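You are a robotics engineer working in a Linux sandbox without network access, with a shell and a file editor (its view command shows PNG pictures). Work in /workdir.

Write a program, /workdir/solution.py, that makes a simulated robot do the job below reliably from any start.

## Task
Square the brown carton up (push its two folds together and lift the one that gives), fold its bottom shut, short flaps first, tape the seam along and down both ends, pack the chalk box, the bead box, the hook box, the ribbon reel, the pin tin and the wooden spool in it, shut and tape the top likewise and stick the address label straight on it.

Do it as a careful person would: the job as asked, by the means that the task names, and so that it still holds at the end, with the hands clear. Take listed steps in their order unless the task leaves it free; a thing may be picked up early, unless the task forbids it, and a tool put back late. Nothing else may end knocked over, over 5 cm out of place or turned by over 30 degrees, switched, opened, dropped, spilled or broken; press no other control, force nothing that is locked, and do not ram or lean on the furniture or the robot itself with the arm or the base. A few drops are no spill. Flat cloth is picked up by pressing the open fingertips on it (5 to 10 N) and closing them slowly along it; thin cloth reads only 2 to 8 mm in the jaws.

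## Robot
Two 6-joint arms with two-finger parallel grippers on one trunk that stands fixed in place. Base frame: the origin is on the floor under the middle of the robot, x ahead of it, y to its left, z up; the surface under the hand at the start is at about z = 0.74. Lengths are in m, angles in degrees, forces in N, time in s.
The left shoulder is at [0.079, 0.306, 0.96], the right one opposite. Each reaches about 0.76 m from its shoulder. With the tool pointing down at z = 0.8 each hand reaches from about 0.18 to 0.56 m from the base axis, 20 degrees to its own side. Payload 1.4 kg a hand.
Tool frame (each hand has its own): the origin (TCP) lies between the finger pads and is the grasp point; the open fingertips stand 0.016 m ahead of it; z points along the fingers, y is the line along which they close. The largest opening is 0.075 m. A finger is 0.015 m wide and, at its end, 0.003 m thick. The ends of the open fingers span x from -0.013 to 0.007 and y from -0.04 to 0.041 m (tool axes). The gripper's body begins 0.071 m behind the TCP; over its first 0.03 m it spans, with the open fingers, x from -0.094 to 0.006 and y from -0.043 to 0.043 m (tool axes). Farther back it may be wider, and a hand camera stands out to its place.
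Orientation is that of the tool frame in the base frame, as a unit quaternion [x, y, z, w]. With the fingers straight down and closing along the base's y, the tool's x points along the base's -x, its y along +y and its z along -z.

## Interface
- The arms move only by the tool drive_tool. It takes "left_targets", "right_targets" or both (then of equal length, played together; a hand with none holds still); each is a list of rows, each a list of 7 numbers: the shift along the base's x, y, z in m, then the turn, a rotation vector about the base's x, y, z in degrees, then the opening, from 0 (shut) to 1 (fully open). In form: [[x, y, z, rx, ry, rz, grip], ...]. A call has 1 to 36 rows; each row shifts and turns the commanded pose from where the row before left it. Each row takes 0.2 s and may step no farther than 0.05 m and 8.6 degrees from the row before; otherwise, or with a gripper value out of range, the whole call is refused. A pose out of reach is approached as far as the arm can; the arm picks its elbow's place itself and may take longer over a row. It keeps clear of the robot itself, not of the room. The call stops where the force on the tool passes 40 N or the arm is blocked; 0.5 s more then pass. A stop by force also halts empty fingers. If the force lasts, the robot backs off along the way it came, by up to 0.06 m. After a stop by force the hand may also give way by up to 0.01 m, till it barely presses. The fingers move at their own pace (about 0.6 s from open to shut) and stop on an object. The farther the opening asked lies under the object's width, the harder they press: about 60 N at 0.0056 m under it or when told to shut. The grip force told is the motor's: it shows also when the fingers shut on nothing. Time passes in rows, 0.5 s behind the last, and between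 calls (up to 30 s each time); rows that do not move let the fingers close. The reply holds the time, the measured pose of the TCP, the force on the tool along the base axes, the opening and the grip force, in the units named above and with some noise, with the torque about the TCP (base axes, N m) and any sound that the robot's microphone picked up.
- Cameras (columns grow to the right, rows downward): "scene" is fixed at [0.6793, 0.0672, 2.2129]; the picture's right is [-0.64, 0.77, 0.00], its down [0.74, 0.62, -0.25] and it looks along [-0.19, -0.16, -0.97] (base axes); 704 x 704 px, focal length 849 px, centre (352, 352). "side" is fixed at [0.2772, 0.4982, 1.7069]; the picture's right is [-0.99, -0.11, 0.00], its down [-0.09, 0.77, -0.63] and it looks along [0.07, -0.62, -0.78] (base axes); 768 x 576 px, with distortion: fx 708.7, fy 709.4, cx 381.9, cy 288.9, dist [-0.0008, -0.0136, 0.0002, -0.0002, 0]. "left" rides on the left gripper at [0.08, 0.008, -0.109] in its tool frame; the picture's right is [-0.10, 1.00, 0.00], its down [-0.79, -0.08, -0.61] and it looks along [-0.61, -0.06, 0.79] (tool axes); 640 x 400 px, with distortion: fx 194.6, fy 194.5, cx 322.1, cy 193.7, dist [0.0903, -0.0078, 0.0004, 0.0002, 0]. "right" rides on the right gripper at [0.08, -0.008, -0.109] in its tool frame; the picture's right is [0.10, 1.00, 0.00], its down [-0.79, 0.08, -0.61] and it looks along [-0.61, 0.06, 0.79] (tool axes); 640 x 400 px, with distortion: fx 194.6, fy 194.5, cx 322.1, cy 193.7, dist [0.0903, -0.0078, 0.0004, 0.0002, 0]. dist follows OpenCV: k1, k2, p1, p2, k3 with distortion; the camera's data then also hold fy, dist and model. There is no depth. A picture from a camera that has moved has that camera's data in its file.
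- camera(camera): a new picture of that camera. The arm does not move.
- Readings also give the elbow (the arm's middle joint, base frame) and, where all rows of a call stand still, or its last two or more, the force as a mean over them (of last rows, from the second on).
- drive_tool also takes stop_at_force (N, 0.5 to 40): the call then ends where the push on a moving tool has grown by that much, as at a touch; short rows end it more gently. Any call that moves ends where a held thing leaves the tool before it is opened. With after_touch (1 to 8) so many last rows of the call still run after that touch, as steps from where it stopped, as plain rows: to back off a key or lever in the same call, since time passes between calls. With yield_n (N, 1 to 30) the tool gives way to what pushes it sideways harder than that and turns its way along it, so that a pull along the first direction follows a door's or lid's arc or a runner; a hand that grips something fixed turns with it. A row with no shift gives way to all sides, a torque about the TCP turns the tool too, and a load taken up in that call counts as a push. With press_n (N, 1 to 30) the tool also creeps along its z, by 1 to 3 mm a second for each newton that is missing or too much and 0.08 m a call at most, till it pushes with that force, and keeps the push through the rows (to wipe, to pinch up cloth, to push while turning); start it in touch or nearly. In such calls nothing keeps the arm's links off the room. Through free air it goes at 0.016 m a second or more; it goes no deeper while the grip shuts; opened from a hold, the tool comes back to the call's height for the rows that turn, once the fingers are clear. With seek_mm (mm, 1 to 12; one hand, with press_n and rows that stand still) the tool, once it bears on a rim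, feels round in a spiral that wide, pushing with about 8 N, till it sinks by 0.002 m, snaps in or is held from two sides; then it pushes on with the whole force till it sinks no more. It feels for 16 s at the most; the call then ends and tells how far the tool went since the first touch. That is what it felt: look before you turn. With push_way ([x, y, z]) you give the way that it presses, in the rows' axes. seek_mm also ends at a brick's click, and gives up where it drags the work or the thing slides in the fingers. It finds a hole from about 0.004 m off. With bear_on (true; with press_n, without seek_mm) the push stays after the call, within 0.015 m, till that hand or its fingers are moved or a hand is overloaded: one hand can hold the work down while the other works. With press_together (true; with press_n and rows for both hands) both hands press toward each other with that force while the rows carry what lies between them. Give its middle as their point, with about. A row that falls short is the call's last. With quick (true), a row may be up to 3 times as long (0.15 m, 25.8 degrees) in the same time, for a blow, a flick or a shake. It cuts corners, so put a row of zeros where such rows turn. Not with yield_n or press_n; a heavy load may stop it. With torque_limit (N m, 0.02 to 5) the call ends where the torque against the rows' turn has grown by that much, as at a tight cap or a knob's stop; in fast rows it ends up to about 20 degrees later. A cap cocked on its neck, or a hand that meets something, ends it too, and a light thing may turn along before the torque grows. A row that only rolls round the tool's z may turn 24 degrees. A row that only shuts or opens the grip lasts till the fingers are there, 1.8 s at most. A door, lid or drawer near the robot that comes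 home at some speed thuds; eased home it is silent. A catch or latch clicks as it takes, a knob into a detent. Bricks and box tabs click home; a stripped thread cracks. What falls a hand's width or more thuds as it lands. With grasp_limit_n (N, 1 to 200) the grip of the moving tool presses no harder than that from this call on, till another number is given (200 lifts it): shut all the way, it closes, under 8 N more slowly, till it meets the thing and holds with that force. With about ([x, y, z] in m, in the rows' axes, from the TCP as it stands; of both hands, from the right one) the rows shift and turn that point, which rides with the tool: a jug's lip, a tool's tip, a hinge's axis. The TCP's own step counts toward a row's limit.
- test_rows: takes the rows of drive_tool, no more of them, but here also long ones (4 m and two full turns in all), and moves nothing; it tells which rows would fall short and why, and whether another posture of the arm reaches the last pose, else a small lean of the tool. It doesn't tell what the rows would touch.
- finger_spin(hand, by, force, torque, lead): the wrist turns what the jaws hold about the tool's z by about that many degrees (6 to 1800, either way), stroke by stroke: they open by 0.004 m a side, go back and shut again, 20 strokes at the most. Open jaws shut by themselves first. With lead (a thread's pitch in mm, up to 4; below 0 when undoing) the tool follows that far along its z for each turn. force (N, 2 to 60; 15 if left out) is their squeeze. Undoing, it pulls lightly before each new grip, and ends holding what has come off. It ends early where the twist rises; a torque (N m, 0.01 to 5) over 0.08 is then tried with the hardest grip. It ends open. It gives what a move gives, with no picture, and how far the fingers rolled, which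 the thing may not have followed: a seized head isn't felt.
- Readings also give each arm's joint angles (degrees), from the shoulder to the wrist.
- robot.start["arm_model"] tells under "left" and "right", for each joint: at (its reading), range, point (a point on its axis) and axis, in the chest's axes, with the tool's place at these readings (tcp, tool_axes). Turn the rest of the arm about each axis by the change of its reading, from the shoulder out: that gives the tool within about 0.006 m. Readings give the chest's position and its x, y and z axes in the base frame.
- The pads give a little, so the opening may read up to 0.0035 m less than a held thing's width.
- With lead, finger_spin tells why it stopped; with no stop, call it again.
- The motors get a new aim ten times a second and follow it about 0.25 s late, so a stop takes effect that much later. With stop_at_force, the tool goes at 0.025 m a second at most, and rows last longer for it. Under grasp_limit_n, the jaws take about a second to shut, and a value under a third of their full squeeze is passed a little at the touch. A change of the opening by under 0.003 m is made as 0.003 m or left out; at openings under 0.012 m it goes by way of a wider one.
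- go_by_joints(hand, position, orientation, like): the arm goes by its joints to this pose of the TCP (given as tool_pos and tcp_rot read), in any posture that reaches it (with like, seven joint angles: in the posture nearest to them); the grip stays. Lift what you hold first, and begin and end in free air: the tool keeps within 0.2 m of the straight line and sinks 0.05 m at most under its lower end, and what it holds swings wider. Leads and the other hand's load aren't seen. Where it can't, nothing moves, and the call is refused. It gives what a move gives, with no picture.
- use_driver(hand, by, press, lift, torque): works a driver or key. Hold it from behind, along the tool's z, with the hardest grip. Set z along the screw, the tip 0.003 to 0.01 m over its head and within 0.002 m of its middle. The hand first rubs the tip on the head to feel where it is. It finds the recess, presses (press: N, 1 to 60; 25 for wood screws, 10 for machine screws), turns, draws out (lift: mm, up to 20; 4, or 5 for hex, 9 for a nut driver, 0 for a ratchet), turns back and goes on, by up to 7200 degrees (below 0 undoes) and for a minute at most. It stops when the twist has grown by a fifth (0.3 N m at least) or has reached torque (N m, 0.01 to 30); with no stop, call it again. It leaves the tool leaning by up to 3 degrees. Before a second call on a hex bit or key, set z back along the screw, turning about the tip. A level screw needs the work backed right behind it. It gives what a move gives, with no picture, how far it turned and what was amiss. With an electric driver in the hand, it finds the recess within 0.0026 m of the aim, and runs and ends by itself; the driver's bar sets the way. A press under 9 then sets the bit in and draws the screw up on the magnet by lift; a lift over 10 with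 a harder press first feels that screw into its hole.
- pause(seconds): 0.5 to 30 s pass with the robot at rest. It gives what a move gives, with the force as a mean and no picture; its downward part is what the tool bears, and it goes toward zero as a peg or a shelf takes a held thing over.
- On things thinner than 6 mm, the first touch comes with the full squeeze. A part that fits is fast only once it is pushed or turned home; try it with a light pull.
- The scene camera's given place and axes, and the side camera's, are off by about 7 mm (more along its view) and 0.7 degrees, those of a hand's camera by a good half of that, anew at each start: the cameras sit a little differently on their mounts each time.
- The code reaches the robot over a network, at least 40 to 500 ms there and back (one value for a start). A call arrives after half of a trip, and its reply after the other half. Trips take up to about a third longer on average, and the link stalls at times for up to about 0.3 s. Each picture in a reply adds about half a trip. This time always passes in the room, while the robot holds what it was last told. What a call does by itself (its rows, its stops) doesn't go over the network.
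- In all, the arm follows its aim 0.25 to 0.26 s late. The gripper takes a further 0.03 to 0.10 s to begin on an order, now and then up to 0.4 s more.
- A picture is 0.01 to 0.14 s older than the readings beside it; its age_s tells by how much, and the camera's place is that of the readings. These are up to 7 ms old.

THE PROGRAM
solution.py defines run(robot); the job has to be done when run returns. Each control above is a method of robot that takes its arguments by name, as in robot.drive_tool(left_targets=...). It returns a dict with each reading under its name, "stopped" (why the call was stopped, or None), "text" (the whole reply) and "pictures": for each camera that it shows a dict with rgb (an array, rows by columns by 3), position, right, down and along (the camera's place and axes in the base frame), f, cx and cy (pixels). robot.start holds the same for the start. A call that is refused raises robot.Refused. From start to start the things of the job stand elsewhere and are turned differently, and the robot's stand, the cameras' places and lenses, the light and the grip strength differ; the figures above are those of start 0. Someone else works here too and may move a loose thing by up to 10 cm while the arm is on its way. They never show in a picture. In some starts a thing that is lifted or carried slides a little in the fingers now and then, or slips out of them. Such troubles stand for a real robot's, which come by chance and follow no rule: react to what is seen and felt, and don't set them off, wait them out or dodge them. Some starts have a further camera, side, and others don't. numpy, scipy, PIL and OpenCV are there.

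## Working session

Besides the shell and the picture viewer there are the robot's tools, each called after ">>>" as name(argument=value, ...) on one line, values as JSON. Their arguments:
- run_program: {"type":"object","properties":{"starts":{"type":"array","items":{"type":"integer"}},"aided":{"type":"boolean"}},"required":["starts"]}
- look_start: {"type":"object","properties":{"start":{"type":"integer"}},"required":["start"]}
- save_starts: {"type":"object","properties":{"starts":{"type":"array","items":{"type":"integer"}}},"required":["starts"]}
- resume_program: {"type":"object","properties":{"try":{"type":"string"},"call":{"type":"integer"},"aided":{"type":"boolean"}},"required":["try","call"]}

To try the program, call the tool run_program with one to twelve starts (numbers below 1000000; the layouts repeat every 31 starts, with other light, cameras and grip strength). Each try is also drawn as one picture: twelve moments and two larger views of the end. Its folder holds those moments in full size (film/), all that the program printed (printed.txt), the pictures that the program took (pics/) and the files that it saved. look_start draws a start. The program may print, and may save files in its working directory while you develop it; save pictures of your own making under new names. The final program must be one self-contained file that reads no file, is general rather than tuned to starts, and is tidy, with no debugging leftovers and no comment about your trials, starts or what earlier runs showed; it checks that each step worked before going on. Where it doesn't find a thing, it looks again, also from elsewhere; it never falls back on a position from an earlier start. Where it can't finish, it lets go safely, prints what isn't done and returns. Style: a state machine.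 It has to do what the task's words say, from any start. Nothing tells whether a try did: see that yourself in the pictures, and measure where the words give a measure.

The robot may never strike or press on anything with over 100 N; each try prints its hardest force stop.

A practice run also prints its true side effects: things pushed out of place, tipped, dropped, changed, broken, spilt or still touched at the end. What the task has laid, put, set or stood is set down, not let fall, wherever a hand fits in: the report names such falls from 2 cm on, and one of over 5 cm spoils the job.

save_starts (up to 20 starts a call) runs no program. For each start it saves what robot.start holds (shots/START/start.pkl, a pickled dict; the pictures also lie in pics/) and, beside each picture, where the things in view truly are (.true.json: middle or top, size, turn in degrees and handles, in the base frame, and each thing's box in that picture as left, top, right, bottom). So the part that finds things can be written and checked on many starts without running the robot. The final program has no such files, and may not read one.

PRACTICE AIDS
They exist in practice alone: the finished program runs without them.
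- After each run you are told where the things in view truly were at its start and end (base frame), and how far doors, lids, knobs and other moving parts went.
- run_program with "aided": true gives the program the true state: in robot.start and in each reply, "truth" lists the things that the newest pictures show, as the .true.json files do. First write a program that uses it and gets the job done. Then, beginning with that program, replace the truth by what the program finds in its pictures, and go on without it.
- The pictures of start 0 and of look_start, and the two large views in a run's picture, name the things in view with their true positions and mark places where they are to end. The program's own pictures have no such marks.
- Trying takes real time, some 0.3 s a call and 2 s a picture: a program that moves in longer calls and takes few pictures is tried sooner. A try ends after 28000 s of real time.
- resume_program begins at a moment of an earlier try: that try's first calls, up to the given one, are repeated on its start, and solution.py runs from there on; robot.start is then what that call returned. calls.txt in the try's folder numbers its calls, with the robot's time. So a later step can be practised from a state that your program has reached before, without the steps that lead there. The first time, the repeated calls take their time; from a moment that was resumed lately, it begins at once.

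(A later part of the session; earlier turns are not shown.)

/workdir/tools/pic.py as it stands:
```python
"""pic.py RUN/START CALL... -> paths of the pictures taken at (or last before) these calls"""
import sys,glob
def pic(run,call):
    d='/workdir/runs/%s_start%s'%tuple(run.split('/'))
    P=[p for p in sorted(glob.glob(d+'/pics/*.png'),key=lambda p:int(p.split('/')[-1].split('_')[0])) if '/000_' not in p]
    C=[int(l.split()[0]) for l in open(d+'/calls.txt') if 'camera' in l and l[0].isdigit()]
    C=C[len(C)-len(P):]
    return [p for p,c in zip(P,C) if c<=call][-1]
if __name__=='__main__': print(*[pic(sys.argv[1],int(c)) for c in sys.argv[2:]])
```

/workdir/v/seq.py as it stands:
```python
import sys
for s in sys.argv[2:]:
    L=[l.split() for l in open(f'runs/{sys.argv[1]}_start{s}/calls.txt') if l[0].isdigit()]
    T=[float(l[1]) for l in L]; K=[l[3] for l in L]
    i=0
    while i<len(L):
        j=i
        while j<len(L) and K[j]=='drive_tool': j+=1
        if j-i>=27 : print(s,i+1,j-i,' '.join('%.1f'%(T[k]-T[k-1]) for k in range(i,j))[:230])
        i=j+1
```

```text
truly, at the start (base frame, m): brown carton middle [0.489, -0.055, 0.742], turned -66.0 degrees; chalk box middle [0.451, 0.167, 0.752], turned -71.0 degrees; brown carton inside top [0.448, -0.073, 0.818], turned -66.0 degrees; bead box middle [0.582, 0.135, 0.757], turned 122.0 degrees; hook box middle [0.48, 0.274, 0.75], turned 143.0 degrees; ribbon reel middle [0.356, 0.239, 0.754], turned 36.0 degrees; pin tin middle [0.681, 0.046, 0.753], turned -151.0 degrees; wooden spool middle [0.404, 0.338, 0.76], turned -3.0 degrees; address label middle [0.632, 0.291, 0.815], turned -55.0 degrees; spool rod middle [0.422, 0.414, 0.794], turned -83.0 degrees; cone holder middle [0.33, 0.399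, 0.757], turned -83.0 degrees; spool rod middle [0.464, 0.419, 0.794], turned -83.0 degrees; brown carton left bottom flap middle [0.397, -0.058, 0.748], turned to 0.0 degrees (shut 90.0, open 0.0); brown carton front bottom flap middle [0.408, -0.092, 0.742], turned to 0.0 degrees (shut 90.0, open 0.0); cone holder middle [0.323, 0.458, 0.757], turned -83.0 degrees; spool rod middle [0.505, 0.424, 0.794], turned -83.0 degrees
truly, at the end (base frame, m): brown carton middle [0.589, -0.105, 0.792], turned -46.0 degrees; chalk box middle [0.608, -0.176, 0.759], turned 123.0 degrees; brown carton inside top [0.534, -0.158, 0.748], turned -46.0 degrees; bead box middle [0.563, -0.131, 0.76], turned -46.0 degrees; hook box middle [0.518, -0.089, 0.757], turned 137.0 degrees; ribbon reel middle [0.482, -0.133, 0.761], turned -8.0 degrees; pin tin middle [0.555, -0.213, 0.76], turned -9.0 degrees; wooden spool middle [0.521, -0.182, 0.764], turned 100.0 degrees; address label middle [0.512, -0.181, 0.845], turned -138.0 degrees; spool rod middle [0.422, 0.414, 0.794], turned -83.0 degrees; spool rod middle [0.464, 0.419, 0.794], turned -83.0 degrees; cone holder middle [0.33, 0.399, 0.757], turned -83.0 degrees; cone holder middle [0.323, 0.458, 0.757], turned -83.0 degrees; cone holder middle [0.316, 0.518, 0.757], turned -83.0 degrees; spool rod middle [0.505, 0.424, 0.794], turned -83.0 degrees; cone holder middle [0.309, 0.577, 0.757], turned -83.0 degrees
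truly, parts that move: brown carton left bottom flap turns from 90 (shut) to 0 (open) degrees: 0 at the start, -0.7 to 163.2 on the way, 89.7 at the end; brown carton front bottom flap turns from 90 (shut) to 0 (open) degrees: 0 at the start, -3.6 to 90.3 on the way, 90 at the end; brown carton left wall turns from 90 (shut) to 0 (open) degrees: 2 at the start, 2 to 89.9 on the way, 88.6 at the end; brown carton left top flap turns from 90 (shut) to 0 (open) degrees: 0 at the start, -0.4 to 146.5 on the way, 90 at the end; brown carton front top flap turns from 90 (shut) to 0 (open) degrees: 0 at the start, -0.7 to 89.9 on the way, 89.8 at the end; brown carton back bottom flap turns from 90 (shut) to 0 (open) degrees: 0 at the start, -2.1 to 90.3 on the way, 90 at the end; brown carton back wall turns from 90 (shut) to 0 (open) degrees: 178 at the start, 90.1 to 178 on the way, 91.4 at the end; brown carton back top flap turns from 90 (shut) to 0 (open) degrees: 0 at the start, 0 to 90.3 on the way, 90.3 at the end
Trouble in take_gun: stopped in row 7 (right hand): the held thing left the tool; the commanded pose is now the measured one
Trouble in take_gun: stopped in row 7 (right hand): the held thing left the tool; the commanded pose is now the measured one
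Trouble in take_gun: stopped in row 7 (right hand): the force on the tool passed its limit at 47 N (the readings are from after the stop); the commanded pose is now the measured one
Trouble in tape: the carton has been moved
Done.

start 150: the program ran to its end; ended at 1994 s after 984 calls; force stops 0; side effects: none; picture: runs/114_start150/film.png
truly, at the start (base frame, m): brown carton middle [0.514, -0.123, 0.742], turned -71.0 degrees; chalk box middle [0.561, 0.165, 0.752], turned -84.0 degrees; brown carton inside top [0.472, -0.137, 0.818], turned -71.0 degrees; bead box middle [0.672, 0.031, 0.757], turned 155.0 degrees; hook box middle [0.406, 0.134, 0.75], turned -99.0 degrees; ribbon reel middle [0.476, 0.052, 0.754], turned 141.0 degrees; pin tin middle [0.384, 0.023, 0.753], turned -94.0 degrees; wooden spool middle [0.425, 0.269, 0.76], turned -8.0 degrees; address label middle [0.646, 0.175, 0.815], turned -88.0 degrees; cone holder middle [0.403, 0.44, 0.757], turned -92.0 degrees; cone holder middle [0.405, 0.5, 0.757], turned -92.0 degrees; cone holder middle [0.4, 0.38, 0.757], turned -92.0 degrees; cone holder middle [0.398, 0.32, 0.757], turned -92.0 degrees; felt pad middle [0.408, 0.576, 0.744], turned -92.0 degrees; brown carton left bottom flap middle [0.422, -0.117, 0.748], turned to 0.0 degrees (shut 90.0, open 0.0); brown carton front bottom flap middle [0.43, -0.151, 0.742], turned to 0.0 degrees (shut 90.0, open 0.0)
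truly, at the end (base frame, m): brown carton middle [0.533, -0.144, 0.792], turned -53.0 degrees; chalk box middle [0.541, -0.217, 0.759], turned 119.0 degrees; brown carton inside top [0.472, -0.19, 0.748], turned -53.0 degrees; bead box middle [0.503, -0.166, 0.76], turned 131.0 degrees; hook box middle [0.462, -0.116, 0.757], turned -47.0 degrees; ribbon reel middle [0.422, -0.157, 0.761], turned -58.0 degrees; pin tin middle [0.485, -0.245, 0.76], turned -100.0 degrees; wooden spool middle [0.456, -0.208, 0.764], turned -76.0 degrees; address label middle [0.448, -0.212, 0.845], turned -143.0 degrees; cone holder middle [0.403, 0.44, 0.757], turned -92.0 degrees; cone holder middle [0.4, 0.38, 0.757], turned -92.0 degrees; cone holder middle [0.405, 0.5, 0.757], turned -92.0 degrees; spool rod middle [0.491, 0.322, 0.794], turned -92.0 degrees; cone holder middle [0.398, 0.32, 0.757], turned -92.0 degrees; spool rod middle [0.533, 0.32, 0.794], turned -92.0 degrees; brown carton back top flap middle [0.444, -0.218, 0.843], turned to 90.3 degrees (shut 90.0, open 0.0)
truly, parts that move: brown carton left bottom flap turns from 90 (shut) to 0 (open) degrees: 0 at the start, -1 to 163.6 on the way, 89.7 at the end; brown carton front bottom flap turns from 90 (shut) to 0 (open) degrees: 0 at the start, -5.4 to 90.3 on the way, 90 at the end; brown carton left wall turns from 90 (shut) to 0 (open) degrees: 2 at the start, 2 to 90.2 on the way, 87.6 at the end; brown carton left top flap turns from 90 (shut) to 0 (open) degrees: 0 at the start, -0.4 to 146.5 on the way, 90 at the end; brown carton front top flap turns from 90 (shut) to 0 (open) degrees: 0 at the start, -1.5 to 90.3 on the way, 90.2 at the end; brown carton back bottom flap turns from 90 (shut) to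 0 (open) degrees: 0 at the start, -1.8 to 90.3 on the way, 90 at the end; brown carton back wall turns from 90 (shut) to 0 (open) degrees: 178 at the start, 89.8 to 178 on the way, 92.4 at the end; brown carton back top flap turns from 90 (shut) to 0 (open) degrees: 0 at the start, -0.6 to 90.3 on the way, 90.3 at the end
Trouble in tape: the tape does not run along the whole seam and down both ends
Trouble in tape: the tape does not run along the whole seam and down both ends
Done.

start 151: the program ran to its end; ended at 1563 s after 901 calls; force stops 0; side effects: none; picture: runs/114_start151/film.png
truly, at the start (base frame, m): brown carton middle [0.375, -0.284, 0.742], turned -80.0 degrees; chalk box middle [0.374, -0.006, 0.752], turned -87.0 degrees; brown carton inside top [0.331, -0.292, 0.818], turned -80.0 degrees; bead box middle [0.617, -0.08, 0.757], turned 79.0 degrees; hook box middle [0.275, -0.058, 0.75], turned -86.0 degrees; ribbon reel middle [0.357, 0.083, 0.754], turned 62.0 degrees; pin tin middle [0.604, 0.063, 0.753], turned 79.0 degrees; wooden spool middle [0.474, 0.105, 0.76], turned -60.0 degrees; address label middle [0.486, -0.062, 0.815], turned -85.0 degrees; cone holder middle [0.293, 0.362, 0.757], turned -92.0 degrees; cone holder middle [0.291, 0.302, 0.757], turned -92.0 degrees; brown carton left bottom flap middle [0.285, -0.265, 0.748], turned to 0.0 degrees (shut 90.0, open 0.0); brown carton left wall middle [0.368, -0.25, 0.748], turned to 2.0 degrees (shut 90.0, open 0.0); felt pad middle [0.296, 0.438, 0.744], turned -92.0 degrees; brown carton front bottom flap middle [0.287, -0.3, 0.742], turned to 0.0 degrees (shut 90.0, open 0.0); thread guide bar middle [0.382, 0.399, 0.746], turned -92.0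 degrees
truly, at the end (base frame, m): brown carton middle [0.484, -0.151, 0.792], turned -31.0 degrees; chalk box middle [0.535, -0.219, 0.759], turned -34.0 degrees; brown carton inside top [0.444, -0.217, 0.748], turned -31.0 degrees; bead box middle [0.478, -0.18, 0.76], turned -37.0 degrees; hook box middle [0.433, -0.146, 0.757], turned 148.0 degrees; ribbon reel middle [0.429, -0.201, 0.76], turned -110.0 degrees; pin tin middle [0.51, -0.272, 0.76], turned 44.0 degrees; wooden spool middle [0.454, -0.238, 0.764], turned -116.0 degrees; address label middle [0.43, -0.245, 0.845], turned -122.0 degrees; cone holder middle [0.293, 0.362, 0.757], turned -92.0 degrees; felt pad middle [0.296, 0.438, 0.744], turned -92.0 degrees; thread guide bar middle [0.382, 0.399, 0.746], turned -92.0 degrees; cone holder middle [0.291, 0.302, 0.757], turned -92.0 degrees; felt pad middle [0.299, 0.521, 0.744], turned -92.0 degrees; brown carton back top flap middle [0.427, -0.252, 0.843], turned to 90.2 degrees (shut 90.0, open 0.0); brown carton left top flap middle [0.383, -0.179, 0.839], turned to 89.9 degrees (shut 90.0, open 0.0)
truly, parts that move: brown carton left bottom flap turns from 90 (shut) to 0 (open) degrees: 0 at the start, -0.8 to 164 on the way, 89.7 at the end; brown carton left wall turns from 90 (shut) to 0 (open) degrees: 2 at the start, 2 to 90.9 on the way, 88.7 at the end; brown carton front bottom flap turns from 90 (shut) to 0 (open) degrees: 0 at the start, -5.1 to 90.3 on the way, 89.9 at the end; brown carton left top flap turns from 90 (shut) to 0 (open) degrees: 0 at the start, -0.9 to 146.5 on the way, 89.9 at the end; brown carton front top flap turns from 90 (shut) to 0 (open) degrees: 0 at the start, -0.4 to 90.3 on the way, 90.1 at the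 end; brown carton back wall turns from 90 (shut) to 0 (open) degrees: 178 at the start, 89.1 to 178 on the way, 91.3 at the end; brown carton back bottom flap turns from 90 (shut) to 0 (open) degrees: 0 at the start, -10.2 to 90.3 on the way, 90 at the end; brown carton back top flap turns from 90 (shut) to 0 (open) degrees: 0 at the start, -1.2 to 90.3 on the way, 90.2 at the end
Trouble in check_tape: the carton does not look as it should
Done.

start 152: the program ran to its end; ended at 1415 s after 880 calls; force stops 0; side effects: none; picture: runs/114_start152/film.png
truly, at the start (base frame, m): brown carton middle [0.476, -0.207, 0.742], turned -66.0 degrees; chalk box middle [0.339, 0.045, 0.752], turned 93.0 degrees; brown carton inside top [0.435, -0.225, 0.818], turned -66.0 degrees; bead box middle [0.415, -0.009, 0.757], turned -103.0 degrees; hook box middle [0.484, 0.094, 0.75], turned 86.0 degrees; ribbon reel middle [0.412, 0.152, 0.754], turned -164.0 degrees; pin tin middle [0.562, 0.046, 0.753], turned 38.0 degrees; wooden spool middle [0.664, -0.184, 0.76], turned 0.0 degrees; address label middle [0.676, 0.03, 0.815], turned -79.0 degrees; cone holder middle [0.401, 0.426, 0.757], turned -96.0 degrees; cone holder middle [0.395, 0.367, 0.757], turned -96.0 degrees; cone holder middle [0.389, 0.307, 0.757], turned -96.0 degrees; brown carton left bottom flap middle [0.384, -0.209, 0.748], turned to 0.0 degrees (shut 90.0, open 0.0); brown carton front bottom flap middle [0.395, -0.243, 0.742], turned to 0.0 degrees (shut 90.0, open 0.0); felt pad middle [0.408, 0.502, 0.744], turned -96.0 degrees; cone holder middle [0.382, 0.247, 0.757], turned -96.0 degrees
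truly, at the end (base frame, m): brown carton middle [0.551, -0.173, 0.792], turned -52.0 degrees; brown carton inside top [0.491, -0.22, 0.748], turned -52.0 degrees; bead box middle [0.523, -0.192, 0.76], turned 124.0 degrees; hook box middle [0.483, -0.147, 0.757], turned -48.0 degrees; pin tin middle [0.506, -0.275, 0.76], turned -15.0 degrees; wooden spool middle [0.477, -0.239, 0.764], turned 59.0 degrees; address label middle [0.47, -0.246, 0.845], turned -143.0 degrees; cone holder middle [0.401, 0.426, 0.757], turned -96.0 degrees; cone holder middle [0.395, 0.367, 0.757], turned -96.0 degrees; cone holder middle [0.389, 0.307, 0.757], turned -96.0 degrees; felt pad middle [0.408, 0.502, 0.744], turned -96.0 degrees; cone holder middle [0.382, 0.247, 0.757], turned -96.0 degrees; spool rod middle [0.476, 0.243, 0.794], turned -96.0 degrees; brown carton back top flap middle [0.462, -0.246, 0.843], turned to 90.3 degrees (shut 90.0, open 0.0); thread guide bar middle [0.492, 0.457, 0.746], turned -96.0 degrees; spool rod middle [0.517, 0.239, 0.794], turned -96.0 degrees
truly, parts that move: brown carton left bottom flap turns from 90 (shut) to 0 (open) degrees: 0 at the start, -1.3 to 163 on the way, 89.7 at the end; brown carton front bottom flap turns from 90 (shut) to 0 (open) degrees: 0 at the start, -4.3 to 90.3 on the way, 90 at the end; brown carton left wall turns from 90 (shut) to 0 (open) degrees: 2 at the start, 2 to 90 on the way, 88.8 at the end; brown carton left top flap turns from 90 (shut) to 0 (open) degrees: 0 at the start, -1 to 146.5 on the way, 90 at the end; brown carton front top flap turns from 90 (shut) to 0 (open) degrees: 0 at the start, 0 to 90.3 on the way, 90.2 at the end; brown carton back wall turns from 90 (shut) to 0 (open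) degrees: 178 at the start, 90 to 178 on the way, 91.2 at the end; brown carton back top flap turns from 90 (shut) to 0 (open) degrees: 0 at the start, 0 to 90.3 on the way, 90.3 at the end; brown carton back bottom flap turns from 90 (shut) to 0 (open) degrees: 0 at the start, -6.7 to 90.1 on the way, 90 at the end
Done.

start 153: the program ran to its end; ended at 1895 s after 948 calls; force stops 0; side effects: none; picture: runs/114_start153/film.png
truly, at the start (base frame, m): brown carton middle [0.469, -0.207, 0.742], turned -95.0 degrees; chalk box middle [0.336, 0.025, 0.752], turned 10.0 degrees; brown carton inside top [0.424, -0.203, 0.818], turned -95.0 degrees; bead box middle [0.465, 0.08, 0.757], turned -15.0 degrees; hook box middle [0.527, -0.059, 0.75], turned 70.0 degrees; ribbon reel middle [0.38, 0.096, 0.754], turned -91.0 degrees; pin tin middle [0.33, -0.055, 0.753], turned 93.0 degrees; wooden spool middle [0.49, 0.141, 0.76], turned 5.0 degrees; address label middle [0.668, 0.028, 0.815], turned -95.0 degrees; cone holder middle [0.399, 0.406, 0.757], turned -95.0 degrees; cone holder middle [0.394, 0.346, 0.757], turned -95.0 degrees; felt pad middle [0.405, 0.481, 0.744], turned -95.0 degrees; cone holder middle [0.389, 0.286, 0.757], turned -95.0 degrees; brown carton front bottom flap middle [0.38, -0.2, 0.742], turned to 0.0 degrees (shut 90.0, open 0.0); brown carton left bottom flap middle [0.387, -0.165, 0.748], turned to 0.0 degrees (shut 90.0, open 0.0); brown carton back bottom flap middle [0.368, -0.349, 0.751], turned to 0.0 degrees (shut 90.0, open 0.0)
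truly, at the end (base frame, m): brown carton middle [0.539, -0.185, 0.792], turned -52.0 degrees; chalk box middle [0.548, -0.257, 0.759], turned -60.0 degrees; brown carton inside top [0.479, -0.233, 0.748], turned -52.0 degrees; bead box middle [0.511, -0.205, 0.76], turned -54.0 degrees; hook box middle [0.479, -0.154, 0.757], turned -55.0 degrees; ribbon reel middle [0.429, -0.198, 0.761], turned -85.0 degrees; pin tin middle [0.494, -0.286, 0.76], turned 148.0 degrees; wooden spool middle [0.463, -0.25, 0.764], turned 116.0 degrees; address label middle [0.466, -0.257, 0.845], turned -143.0 degrees; cone holder middle [0.399, 0.406, 0.757], turned -95.0 degrees; cone holder middle [0.394, 0.346, 0.757], turned -95.0 degrees; felt pad middle [0.405, 0.481, 0.744], turned -95.0 degrees; cone holder middle [0.389, 0.286, 0.757], turned -95.0 degrees; thread guide bar middle [0.49, 0.439, 0.746], turned -95.0 degrees; spool rod middle [0.478, 0.224, 0.794], turned -95.0 degrees; cone holder middle [0.385, 0.226, 0.757], turned -95.0 degrees
truly, parts that move: brown carton front bottom flap turns from 90 (shut) to 0 (open) degrees: 0 at the start, -5.1 to 90.3 on the way, 90 at the end; brown carton left bottom flap turns from 90 (shut) to 0 (open) degrees: 0 at the start, -2.2 to 164.8 on the way, 89.7 at the end; brown carton back bottom flap turns from 90 (shut) to 0 (open) degrees: 0 at the start, -1.9 to 90.3 on the way, 90 at the end; brown carton left wall turns from 90 (shut) to 0 (open) degrees: 2 at the start, 2 to 90 on the way, 88.4 at the end; brown carton left top flap turns from 90 (shut) to 0 (open) degrees: 0 at the start, -1.3 to 146.5 on the way, 90 at the end; brown carton front top flap turns from 90 (shut) to 0 (open) degrees: 0 at the start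, -1.6 to 90.3 on the way, 90.2 at the end; brown carton back wall turns from 90 (shut) to 0 (open) degrees: 178 at the start, 90 to 178 on the way, 91.6 at the end; brown carton back top flap turns from 90 (shut) to 0 (open) degrees: 0 at the start, -0.4 to 90.3 on the way, 90.3 at the end
Trouble in fetch: the fingers missed the hook box
Trouble in fetch: the hook box is not where it was seen
Trouble in fetch: the hook box is not where it was seen
Trouble in fetch: stopped in row 6 (right hand): the held thing left the tool; the commanded pose is now the measured one
Trouble in stow: stopped in row 5 (right hand): the held thing left the tool; the commanded pose is now the measured one
Done.

start 154: the program ran to its end; ended at 1644 s after 951 calls; force stops 0; side effects: none; picture: runs/114_start154/film.png
truly, at the start (base frame, m): brown carton middle [0.396, 0.016, 0.742], turned -75.0 degrees; chalk box middle [0.246, 0.202, 0.752], turned -35.0 degrees; brown carton inside top [0.353, 0.005, 0.818], turned -75.0 degrees; bead box middle [0.58, 0.086, 0.757], turned -12.0 degrees; hook box middle [0.347, 0.19, 0.75], turned -86.0 degrees; ribbon reel middle [0.233, 0.282, 0.754], turned -96.0 degrees; pin tin middle [0.199, 0.035, 0.753], turned 58.0 degrees; wooden spool middle [0.342, 0.312, 0.76], turned -119.0 degrees; address label middle [0.534, 0.233, 0.815], turned -78.0 degrees; brown carton left bottom flap middle [0.305, 0.028, 0.748], turned to 0.0 degrees (shut 90.0, open 0.0); brown carton front bottom flap middle [0.311, -0.007, 0.742], turned to 0.0 degrees (shut 90.0, open 0.0); brown carton back bottom flap middle [0.35, -0.152, 0.751], turned to 0.0 degrees (shut 90.0, open 0.0); brown carton left wall middle [0.387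, 0.05, 0.748], turned to 2.0 degrees (shut 90.0, open 0.0); brown carton back wall middle [0.435, -0.129, 0.751], turned to 178.0 degrees (shut 90.0, open 0.0); brown carton left top flap middle [0.469, 0.072, 0.748], turned to 0.0 degrees (shut 90.0, open 0.0); spool rod middle [0.336, 0.39, 0.794], turned -86.0 degrees
truly, at the end (base frame, m): brown carton middle [0.571, -0.192, 0.792], turned -51.0 degrees; chalk box middle [0.579, -0.264, 0.759], turned 119.0 degrees; bead box middle [0.542, -0.211, 0.76], turned -55.0 degrees; hook box middle [0.502, -0.166, 0.757], turned -44.0 degrees; ribbon reel middle [0.466, -0.213, 0.761], turned -148.0 degrees; pin tin middle [0.525, -0.293, 0.76], turned 158.0 degrees; wooden spool middle [0.496, -0.257, 0.764], turned 10.0 degrees; address label middle [0.491, -0.262, 0.845], turned -142.0 degrees; spool rod middle [0.336, 0.39, 0.794], turned -86.0 degrees; spool rod middle [0.378, 0.393, 0.794], turned -86.0 degrees; spool rod middle [0.42, 0.396, 0.794], turned -86.0 degrees; thread mast middle [0.518, 0.402, 0.85], turned -86.0 degrees; spool rod middle [0.462, 0.398, 0.794], turned -86.0 degrees; cone holder middle [0.24, 0.439, 0.757], turned -86.0 degrees; cone holder middle [0.244, 0.379, 0.757], turned -86.0 degrees; rod block middle [0.431, 0.396, 0.754], turned -86.0 degrees
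truly, parts that move: brown carton left bottom flap turns from 90 (shut) to 0 (open) degrees: 0 at the start, -1 to 162.7 on the way, 89.7 at the end; brown carton front bottom flap turns from 90 (shut) to 0 (open) degrees: 0 at the start, -4.4 to 90.3 on the way, 90 at the end; brown carton back bottom flap turns from 90 (shut) to 0 (open) degrees: 0 at the start, -2.9 to 90 on the way, 90 at the end; brown carton left wall turns from 90 (shut) to 0 (open) degrees: 2 at the start, 2 to 92.4 on the way, 88.9 at the end; brown carton back wall turns from 90 (shut) to 0 (open) degrees: 178 at the start, 87.6 to 178 on the way, 91.1 at the end; brown carton left top flap turns from 90 (shut) to 0 (open) degrees: 0 at the start, -0.4 to 146.7 on the way, 89.9 at the end; brown carton front top flap turns from 90 (shut) to 0 (open) degrees: 0 at the start, -0.7 to 90.3 on the way, 90.2 at the end; brown carton back top flap turns from 90 (shut) to 0 (open) degrees: 0 at the start, -0.5 to 90.3 on the way, 90.2 at the end
Trouble in square: there is no room to square the carton
Trouble in stow: right hand out of reach, approached as far as the arm can: row 3 (row 3: joint 4 at its end (1 is at the shoulder); short by 0.007 m and 0.0 degrees)
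Trouble in fetch: stopped in row 25 (right hand): the held thing left the tool; the commanded pose is now the measured one
Done.

start 155: the program ran to its end; ended at 1497 s after 869 calls; force stops 0; side effects: none; picture: runs/114_start155/film.png
truly, at the start (base frame, m): brown carton middle [0.423, -0.264, 0.742], turned -107.0 degrees; chalk box middle [0.294, -0.007, 0.752], turned 137.0 degrees; brown carton inside top [0.38, -0.251, 0.818], turned -107.0 degrees; bead box middle [0.376, -0.071, 0.757], turned 95.0 degrees; hook box middle [0.298, 0.081, 0.75], turned -151.0 degrees; ribbon reel middle [0.388, 0.104, 0.754], turned 149.0 degrees; pin tin middle [0.472, 0.024, 0.753], turned 16.0 degrees; wooden spool middle [0.301, -0.103, 0.76], turned 169.0 degrees; address label middle [0.65, -0.001, 0.815], turned -119.0 degrees; cone holder middle [0.348, 0.375, 0.757], turned -97.0 degrees; cone holder middle [0.341, 0.316, 0.757], turned -97.0 degrees; brown carton front bottom flap middle [0.338, -0.238, 0.742], turned to 0.0 degrees (shut 90.0, open 0.0); brown carton left bottom flap middle [0.352, -0.205, 0.748], turned to 0.0 degrees (shut 90.0, open 0.0); felt pad middle [0.357, 0.451, 0.744], turned -97.0 degrees; cone holder middle [0.334, 0.256, 0.757], turned -97.0 degrees; brown carton back bottom flap middle [0.294, -0.381, 0.751], turned to 0.0 degrees (shut 90.0, open 0.0)
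truly, at the end (base frame, m): brown carton middle [0.533, -0.194, 0.792], turned -52.0 degrees; chalk box middle [0.539, -0.262, 0.759], turned -60.0 degrees; brown carton inside top [0.473, -0.241, 0.748], turned -52.0 degrees; hook box middle [0.462, -0.165, 0.757], turned -44.0 degrees; ribbon reel middle [0.425, -0.208, 0.761], turned -60.0 degrees; address label middle [0.452, -0.256, 0.845], turned -141.0 degrees; cone holder middle [0.348, 0.375, 0.757], turned -97.0 degrees; cone holder middle [0.341, 0.316, 0.757], turned -97.0 degrees; felt pad middle [0.357, 0.451, 0.744], turned -97.0 degrees; thread guide bar middle [0.44, 0.405, 0.746], turned -97.0 degrees; felt pad middle [0.367, 0.533, 0.744], turned -97.0 degrees; cone holder middle [0.334, 0.256, 0.757], turned -97.0 degrees; brown carton back top flap middle [0.444, -0.267, 0.843], turned to 90.3 degrees (shut 90.0, open 0.0); spool rod middle [0.42, 0.19, 0.794], turned -97.0 degrees; brown carton left top flap middle [0.429, -0.184, 0.839], turned to 90.0 degrees (shut 90.0, open 0.0); cone holder middle [0.329, 0.193, 0.757], turned -99.0 degrees
truly, parts that move: brown carton front bottom flap turns from 90 (shut) to 0 (open) degrees: 0 at the start, -3.1 to 90.4 on the way, 90 at the end; brown carton left bottom flap turns from 90 (shut) to 0 (open) degrees: 0 at the start, -0.2 to 164.4 on the way, 89.7 at the end; brown carton back bottom flap turns from 90 (shut) to 0 (open) degrees: 0 at the start, -10.6 to 90.4 on the way, 90 at the end; brown carton left wall turns from 90 (shut) to 0 (open) degrees: 2 at the start, 2 to 92 on the way, 88.8 at the end; brown carton left top flap turns from 90 (shut) to 0 (open) degrees: 0 at the start, 0 to 146.6 on the way, 90 at the end; brown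 carton front top flap turns from 90 (shut) to 0 (open) degrees: 0 at the start, 0 to 90.3 on the way, 90.2 at the end; brown carton back wall turns from 90 (shut) to 0 (open) degrees: 178 at the start, 88 to 178 on the way, 91.2 at the end; brown carton right bottom flap turns from 90 (shut) to 0 (open) degrees: -0 at the start, -0.4 to 165.3 on the way, 89.7 at the end
Trouble in fetch: stopped in row 6 (right hand): the held thing left the tool; the commanded pose is now the measured one
Trouble in fetch: stopped in row 7 (right hand): the held thing left the tool; the commanded pose is now the measured one
Trouble in fetch: stopped in row 6 (left hand): the held thing left the tool; the commanded pose is now the measured one
Done.

start 156: the program ran to its end; ended at 3661 s after 625 calls; force stops 0; side effects: np gun on the floor; picture: runs/114_start156/film.png
truly, at the start (base frame, m): chalk box middle [0.403, -0.031, 0.752], turned 113.0 degrees; brown carton inside top [0.479, -0.195, 0.818], turned -98.0 degrees; bead box middle [0.48, -0.031, 0.757], turned -128.0 degrees; hook box middle [0.719, -0.178, 0.75], turned 111.0 degrees; ribbon reel middle [0.405, 0.104, 0.754], turned 177.0 degrees; pin tin middle [0.554, 0.05, 0.753], turned -111.0 degrees; wooden spool middle [0.687, 0.133, 0.76], turned 1.0 degrees; address label middle [0.739, 0.013, 0.815], turned -92.0 degrees; brown carton front bottom flap middle [0.436, -0.189, 0.742], turned to 0.0 degrees (shut 90.0, open 0.0); brown carton left bottom flap middle [0.445, -0.154, 0.748], turned to 0.0 degrees (shut 90.0, open 0.0); brown carton back bottom flap middle [0.414, -0.337, 0.751], turned to 0.0 degrees (shut 90.0, open 0.0); cone holder middle [0.447, 0.199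, 0.757], turned -92.0 degrees; brown carton left wall middle [0.529, -0.167, 0.748], turned to 2.0 degrees (shut 90.0, open 0.0); brown carton back wall middle [0.502, -0.35, 0.751], turned to 178.0 degrees (shut 90.0, open 0.0); cone holder middle [0.449, 0.259, 0.757], turned -92.0 degrees; spool rod middle [0.54, 0.201, 0.794], turned -92.0 degrees
truly, at the end (base frame, m): brown carton middle [0.45, -0.391, 0.866], turned -51.0 degrees; chalk box middle [0.403, -0.031, 0.752], turned 113.0 degrees; brown carton inside top [0.51, -0.343, 0.911], turned -51.0 degrees; bead box middle [0.48, -0.03, 0.757], turned -128.0 degrees; hook box middle [0.452, 0.038, 0.75], turned 59.0 degrees; ribbon reel middle [0.405, 0.104, 0.754], turned 177.0 degrees; pin tin middle [0.554, 0.05, 0.753], turned -111.0 degrees; wooden spool middle [0.687, 0.133, 0.76], turned 1.0 degrees; address label middle [0.739, 0.013, 0.815], turned -92.0 degrees; brown carton front bottom flap middle [0.473, -0.372, 0.941], turned to 51.3 degrees (shut 90.0, open 0.0); brown carton left bottom flap middle [0.465, -0.289, 0.913], turned to 89.9 degrees (shut 90.0, open 0.0); brown carton back bottom flap middle [0.551, -0.318, 0.942], turned to 49.8 degrees (shut 90.0, open 0.0); brown carton left wall middle [0.442, -0.258, 0.866], turned to 87.4 degrees (shut 90.0, open 0.0); cone holder middle [0.454, 0.379, 0.757], turned -92.0 degrees; cone holder middle [0.452, 0.319, 0.757], turned -92.0 degrees; felt pad middle [0.456, 0.455, 0.744], turned -92.0 degrees
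truly, parts that move: brown carton front bottom flap turns from 90 (shut) to 0 (open) degrees: 0 at the start, -1.7 to 90.3 on the way, 51.3 at the end; brown carton left bottom flap turns from 90 (shut) to 0 (open) degrees: 0 at the start, 0 to 164.3 on the way, 89.9 at the end; brown carton back bottom flap turns from 90 (shut) to 0 (open) degrees: 0 at the start, -1.6 to 87.7 on the way, 49.8 at the end; brown carton left wall turns from 90 (shut) to 0 (open) degrees: 2 at the start, 2 to 90 on the way, 87.4 at the end; brown carton back wall turns from 90 (shut) to 0 (open) degrees: 178 at the start, 90 to 178 on the way, 92.6 at the end; brown carton left top flap turns from 90 (shut) to 0 (open) degrees: 0 at the start, 0 to 0 on the way, -0 at the end; brown carton front top flap turns from 90 (shut) to 0 (open) degrees: 0 at the start, -0.5 to 1.2 on the way, 0.4 at the end; brown carton back top flap turns from 90 (shut) to 0 (open) degrees: 0 at the start, 0 to 1.3 on the way, 0.6 at the end
Trouble in take_gun: stopped in row 7 (right hand): the held thing left the tool; the commanded pose is now the measured one
Trouble in tape: stopped in row 6 (right hand): the held thing left the tool; the commanded pose is now the measured one
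Trouble in take_gun: the tape gun was not found
Trouble in take_gun: the tape gun was not found
Trouble in take_gun: the tape gun was not found
Trouble in take_gun: the tape gun was not found
Trouble in take_gun: the tape gun was not found
Trouble in take_gun: the tape gun was not found
Trouble in take_gun: the tape gun was not found
Trouble in take_gun: the tape gun was not found
Not done: shutting and taping the bottom, packing the chalk box, packing the bead box, packing the hook box, packing the ribbon reel, packing the pin tin, packing the wooden spool, shutting and taping the top, sticking the label on, tidying up.
```

```bash
cd /workdir; cmp solution.py bak/solution114.py && echo same; ls runs/114_start156 runs/114_start156/film; ls runs/114_start156/pics | wc -l; python3 v/seq.py 114 156 150 151 147 | grep -v " 0.8 0.9 0.8\| 0.9 0.9 0.9\| 0.8 0.8"; sed -n 285,400p runs/114_start156/calls.txt | awk '{printf "%s:%s%s ", $1,$2,substr($4,1,1)}'
```

```text
same
runs/114_start156:
calls.txt
film
film.png
pics
printed.txt
solution.py

runs/114_start156/film:
00_0s.png
01_519s.png
02_959s.png
03_1590s.png
04_1985s.png
05_2477s.png
06_2607s.png
07_2931s.png
08_3078s.png
09_3328s.png
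10_3505s.png
11_3661s.png
500
150 278 39 2.4 2.5 1.4 1.4 1.5 2.3 2.9 1.9 2.7 4.0 3.8 3.6 3.9 4.3 2.8 2.5 3.8 1.3 2.0 1.3 1.3 1.3 1.3 2.5 1.4 1.5 1.4 1.4 3.4 2.6 3.0 8.5 1.4 2.3 1.1 1.3 1.4 4.1 5.2
150 711 44 2.5 2.4 1.5 1.4 1.4 2.3 2.7 2.2 2.6 4.0 4.0 3.7 3.8 4.5 3.0 2.4 4.5 1.0 2.1 1.2 1.5 1.3 1.2 1.3 1.2 2.5 1.4 1.4 1.4 3.1 2.8 3.0 1.7 1.6 8.3 1.6 2.3 1.0 1.7 1.5 4.4 5.5 5.4 2.9
150 773 41 2.1 2.5 1.4 1.5 1.6 2.3 2.8 2.1 2.6 4.0 3.1 3.8 3.8 4.4 2.8 2.5 4.4 1.3 2.1 1.2 1.5 1.3 1.2 1.2 2.5 1.4 3.3 2.6 3.1 1.7 1.6 8.3 2.1 2.3 1.1 1.7 1.5 4.4 5.5 5.4 3.0
150 845 37 2.3 2.5 1.5 1.4 1.5 2.1 2.9 2.1 2.7 4.1 4.2 3.4 3.8 4.3 3.2 2.6 3.9 1.2 2.0 1.2 1.2 1.3 1.3 2.2 1.4 1.5 3.0 2.7 3.1 8.3 1.9 2.2 1.0 1.7 1.5 4.3 5.8
150 936 49 2.3 1.4 1.1 1.0 1.0 1.1 1.0 1.0 1.1 1.0 1.8 1.4 2.1 1.2 2.2 1.5 2.0 1.3 2.0 1.2 2.3 1.3 2.0 1.2 2.2 1.2 2.3 1.2 2.4 1.3 2.0 1.2 2.3 1.3 2.0 1.3 2.0 1.3 2.3 1.3 2.1 1.2 2.1 1.2 2.3 1.2 1.3 5.7 2.9
151 331 37 2.2 2.2 1.2 1.3 1.4 2.0 2.7 1.6 2.5 4.0 3.5 3.5 3.6 4.1 2.6 2.4 3.6 1.1 1.8 1.1 1.0 1.0 1.1 2.0 1.2 1.4 2.8 2.5 2.8 8.1 1.6 2.1 0.8 1.0 1.2 2.7 5.5
151 739 37 1.9 2.2 1.3 1.2 1.3 2.0 2.7 1.6 2.5 4.2 3.2 3.8 3.7 4.0 2.6 2.3 3.6 1.0 1.9 1.0 1.1 1.0 1.0 2.1 1.2 1.3 2.8 2.4 3.0 8.0 1.9 2.0 0.9 1.0 1.3 2.3 5.6
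147 301 37 2.2 2.3 1.2 1.3 1.2 2.0 2.6 1.7 2.4 4.1 3.5 3.4 3.7 4.0 2.6 2.3 3.6 1.0 1.9 1.0 1.0 1.0 1.1 2.0 1.2 1.3 2.8 2.4 2.9 8.1 2.1 2.0 0.8 1.5 1.2 1.9 5.6
147 783 37 2.2 2.2 1.2 1.3 1.2 2.0 2.6 1.7 2.4 3.9 3.6 3.5 3.6 4.1 2.6 2.2 3.6 1.1 1.8 1.1 1.0 1.1 1.0 2.0 1.2 1.3 2.8 2.4 2.9 8.1 1.6 2.1 0.8 1.4 1.3 1.8 5.7
285:432.5d 286:437.7d 287:442.1d 288:444.5d 289:444.6c 290:444.7c 291:444.8c 292:445.4c 293:451.1c 294:459.1d 295:459.2c 296:464.4d 297:465.6d 298:467.6d 299:475.8d 300:476.6d 301:480.9d 302:481.0c 303:481.1c 304:481.2c 305:488.6d 306:488.7c 307:488.9c 308:491.3d 309:492.5d 310:493.9d 311:495.1d 312:497.9d 313:504.1d 314:508.5d 315:511.0d 316:511.1c 317:511.2c 318:511.4c 319:512.8c 320:518.8c 321:525.7d 322:531.5d 323:533.7d 324:538.1d 325:542.8d 326:542.9c 327:552.8d 328:558.4d 329:560.4d 330:564.0d 331:564.0c 332:573.7d 333:579.1d 334:581.2d 335:584.4d 336:584.5c 337:594.8d 338:594.9c 339:601.3d 340:602.5d 341:604.4d 342:612.4d 343:614.4d 344:615.2d 345:616.4d 346:617.4d 347:618.5d 348:625.7d 349:625.9c 350:653.6d 351:653.7c 352:688.9d 353:692.6d 354:692.7c 355:692.8c 356:693.0c 357:696.2d 358:701.0d 359:703.2d 360:706.5d 361:711.5d 362:711.6c 363:711.7c 364:711.9c 365:714.9d 366:718.9d 367:718.9c 368:753.4d 369:757.2d 370:757.3c 371:757.4c 372:757.5c 373:760.6d 374:765.4d 375:767.6d 376:771.2d 377:775.6d 378:775.7c 379:775.9c 380:776.0c 381:778.8d 382:783.4d 383:783.5c 384:813.3d 385:813.3c 386:843.5c 387:870.5d 388:870.5c 389:898.1c 390:928.4d 391:928.5c 392:958.6c 393:989.0d 394:989.1c 395:1019.2c 396:1044.6d 397:1046.0d 398:1049.7d 399:1054.3d 400:1056.7d 
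```

View /workdir/runs/114_start156/film.png

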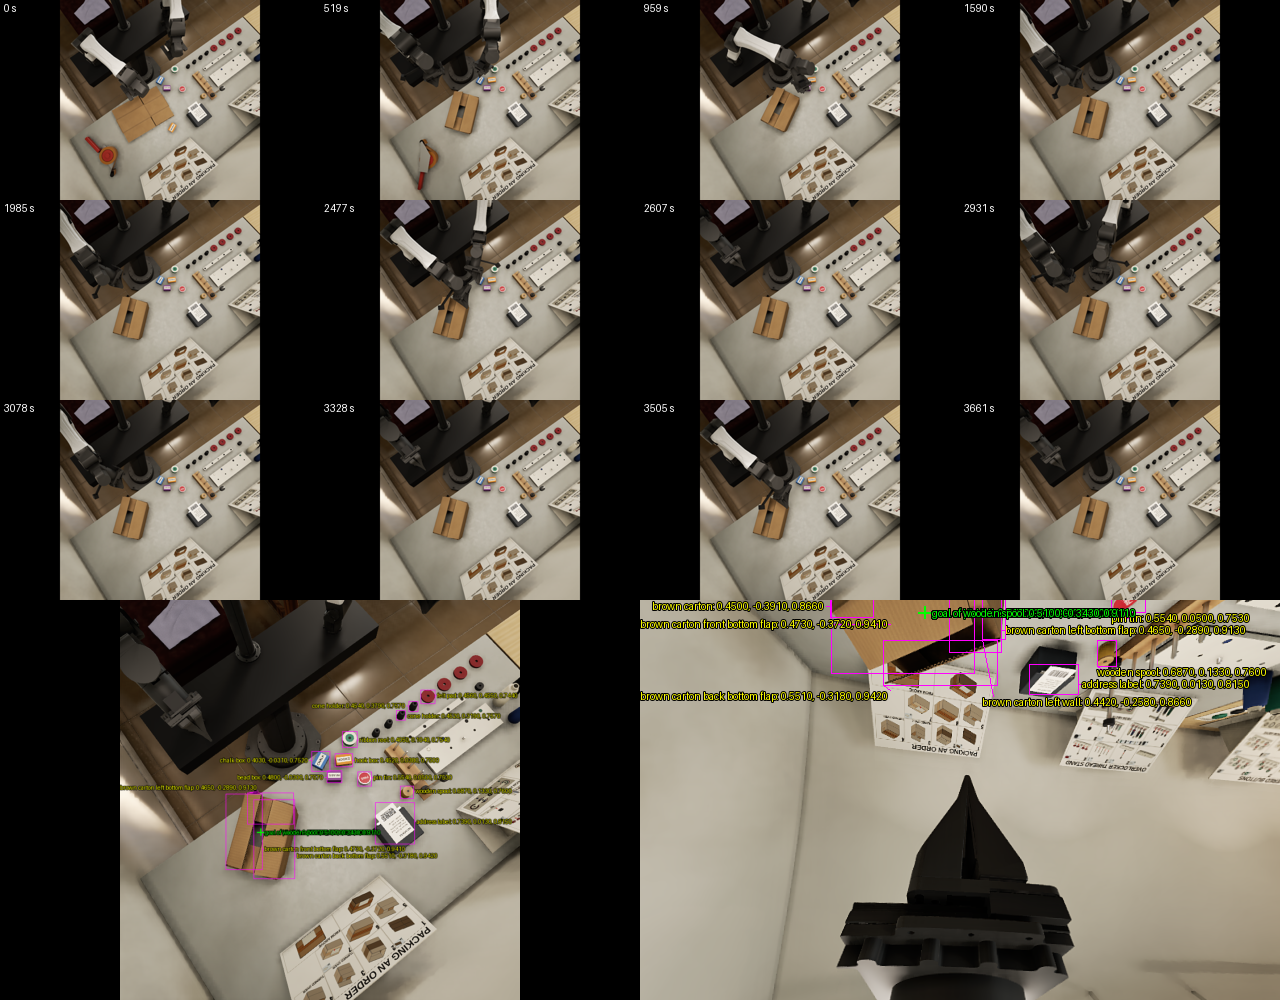

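```bash
cd /workdir; sed -n 400,470p runs/114_start156/calls.txt | awk '{printf "%s:%s%s ", $1,$2,substr($4,1,1)}'; echo; for c in 289 293 295 302 305 316 319 320 326 331 336 338 349 351 354 362 367 370 378 383 385 386 388; do echo -n "$c:$(basename $(python3 tools/pic.py 114/156 $c)) "; done; echo; cat tools/m.py
```

```text
400:1056.7d 401:1056.7c 402:1056.9c 403:1057.0c 404:1057.8c 405:1068.6d 406:1072.1d 407:1072.2c 408:1072.3c 409:1072.4c 410:1075.7d 411:1080.5d 412:1082.7d 413:1087.7d 414:1091.1d 415:1091.1c 416:1091.3c 417:1091.4c 418:1094.0d 419:1099.4d 420:1099.5c 421:1128.1d 422:1128.2c 423:1158.3c 424:1186.5d 425:1186.5c 426:1216.7c 427:1246.5d 428:1246.5c 429:1276.7c 430:1309.4d 431:1309.5c 432:1339.6c 433:1370.2d 434:1370.3c 435:1400.4c 436:1426.4d 437:1427.9d 438:1430.7d 439:1435.9d 440:1441.3d 441:1443.5d 442:1443.7c 443:1443.8c 444:1443.9c 445:1444.8c 446:1456.8d 447:1461.2d 448:1466.8d 449:1468.5d 450:1471.6d 451:1471.6c 452:1501.7d 453:1501.8c 454:1531.9c 455:1559.7d 456:1559.8c 457:1589.9c 458:1621.9d 459:1622.0c 460:1652.1c 461:1687.3d 462:1687.4c 463:1717.5c 464:1753.1d 465:1753.2c 466:1783.3c 467:1814.7d 468:1816.1d 469:1818.9d 470:1824.1d 
289:321_scene.png 293:325_scene.png 295:327_right.png 302:335_scene.png 305:337_right.png 316:349_scene.png 319:352_scene.png 320:353_scene.png 326:359_scene.png 331:364_scene.png 336:369_scene.png 338:371_right.png 349:383_scene.png 351:385_right.png 354:389_scene.png 362:397_scene.png 367:402_scene.png 370:406_scene.png 378:414_scene.png 383:419_scene.png 385:421_right.png 386:422_scene.png 388:424_right.png 
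"""m.py cols scale file[:l,t,r,b] ... -> v/a.png"""
import sys; from PIL import Image
cols,sc=int(sys.argv[1]),float(sys.argv[2]); ims=[]
for a in sys.argv[3:]:
    f,*c=a.split(':'); im=Image.open(f).convert('RGB')
    if c: im=im.crop(eval(c[0]))
    s=float(c[1]) if len(c)>1 else sc
    ims.append(im.resize((int(im.width*s),int(im.height*s)),Image.LANCZOS))
w,h=max(i.width for i in ims),max(i.height for i in ims); o=Image.new('RGB',(w*cols,h*((len(ims)+cols-1)//cols)))
for k,i in enumerate(ims): o.paste(i,(k%cols*w,k//cols*h))
o.save('/workdir/v/a.png')
```

```bash
cd /workdir; ls runs/114_start156/pics | sort -n | awk 'NR<8||NR>494' | tr '\n' ' '; grep -c camera runs/114_start156/calls.txt; ls runs/114_start156/pics/*.png | wc -l; ls runs/114_start156/pics/ | grep scene.png | sort -n | awk -F_ '$1>300&&$1<440{printf "%s ",$1}'
```

```text
000_left.json 000_left.png 000_right.json 000_right.png 000_scene.json 000_scene.png 000_side.json 654_scene.json 654_scene.png 656_right.json 656_right.png 657_scene.json 657_scene.png 246
250
321 324 325 335 339 349 352 353 359 364 369 383 389 397 402 406 414 419 422 425 428 431 437 
```

```bash
cd /workdir; P=runs/114_start156/pics; python3 tools/m.py 4 0.85 $(for n in 321 335 349 359 364 369 383 389; do echo $P/${n}_scene.png:0,200,440,704; done)
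```

```text
(no output)
```

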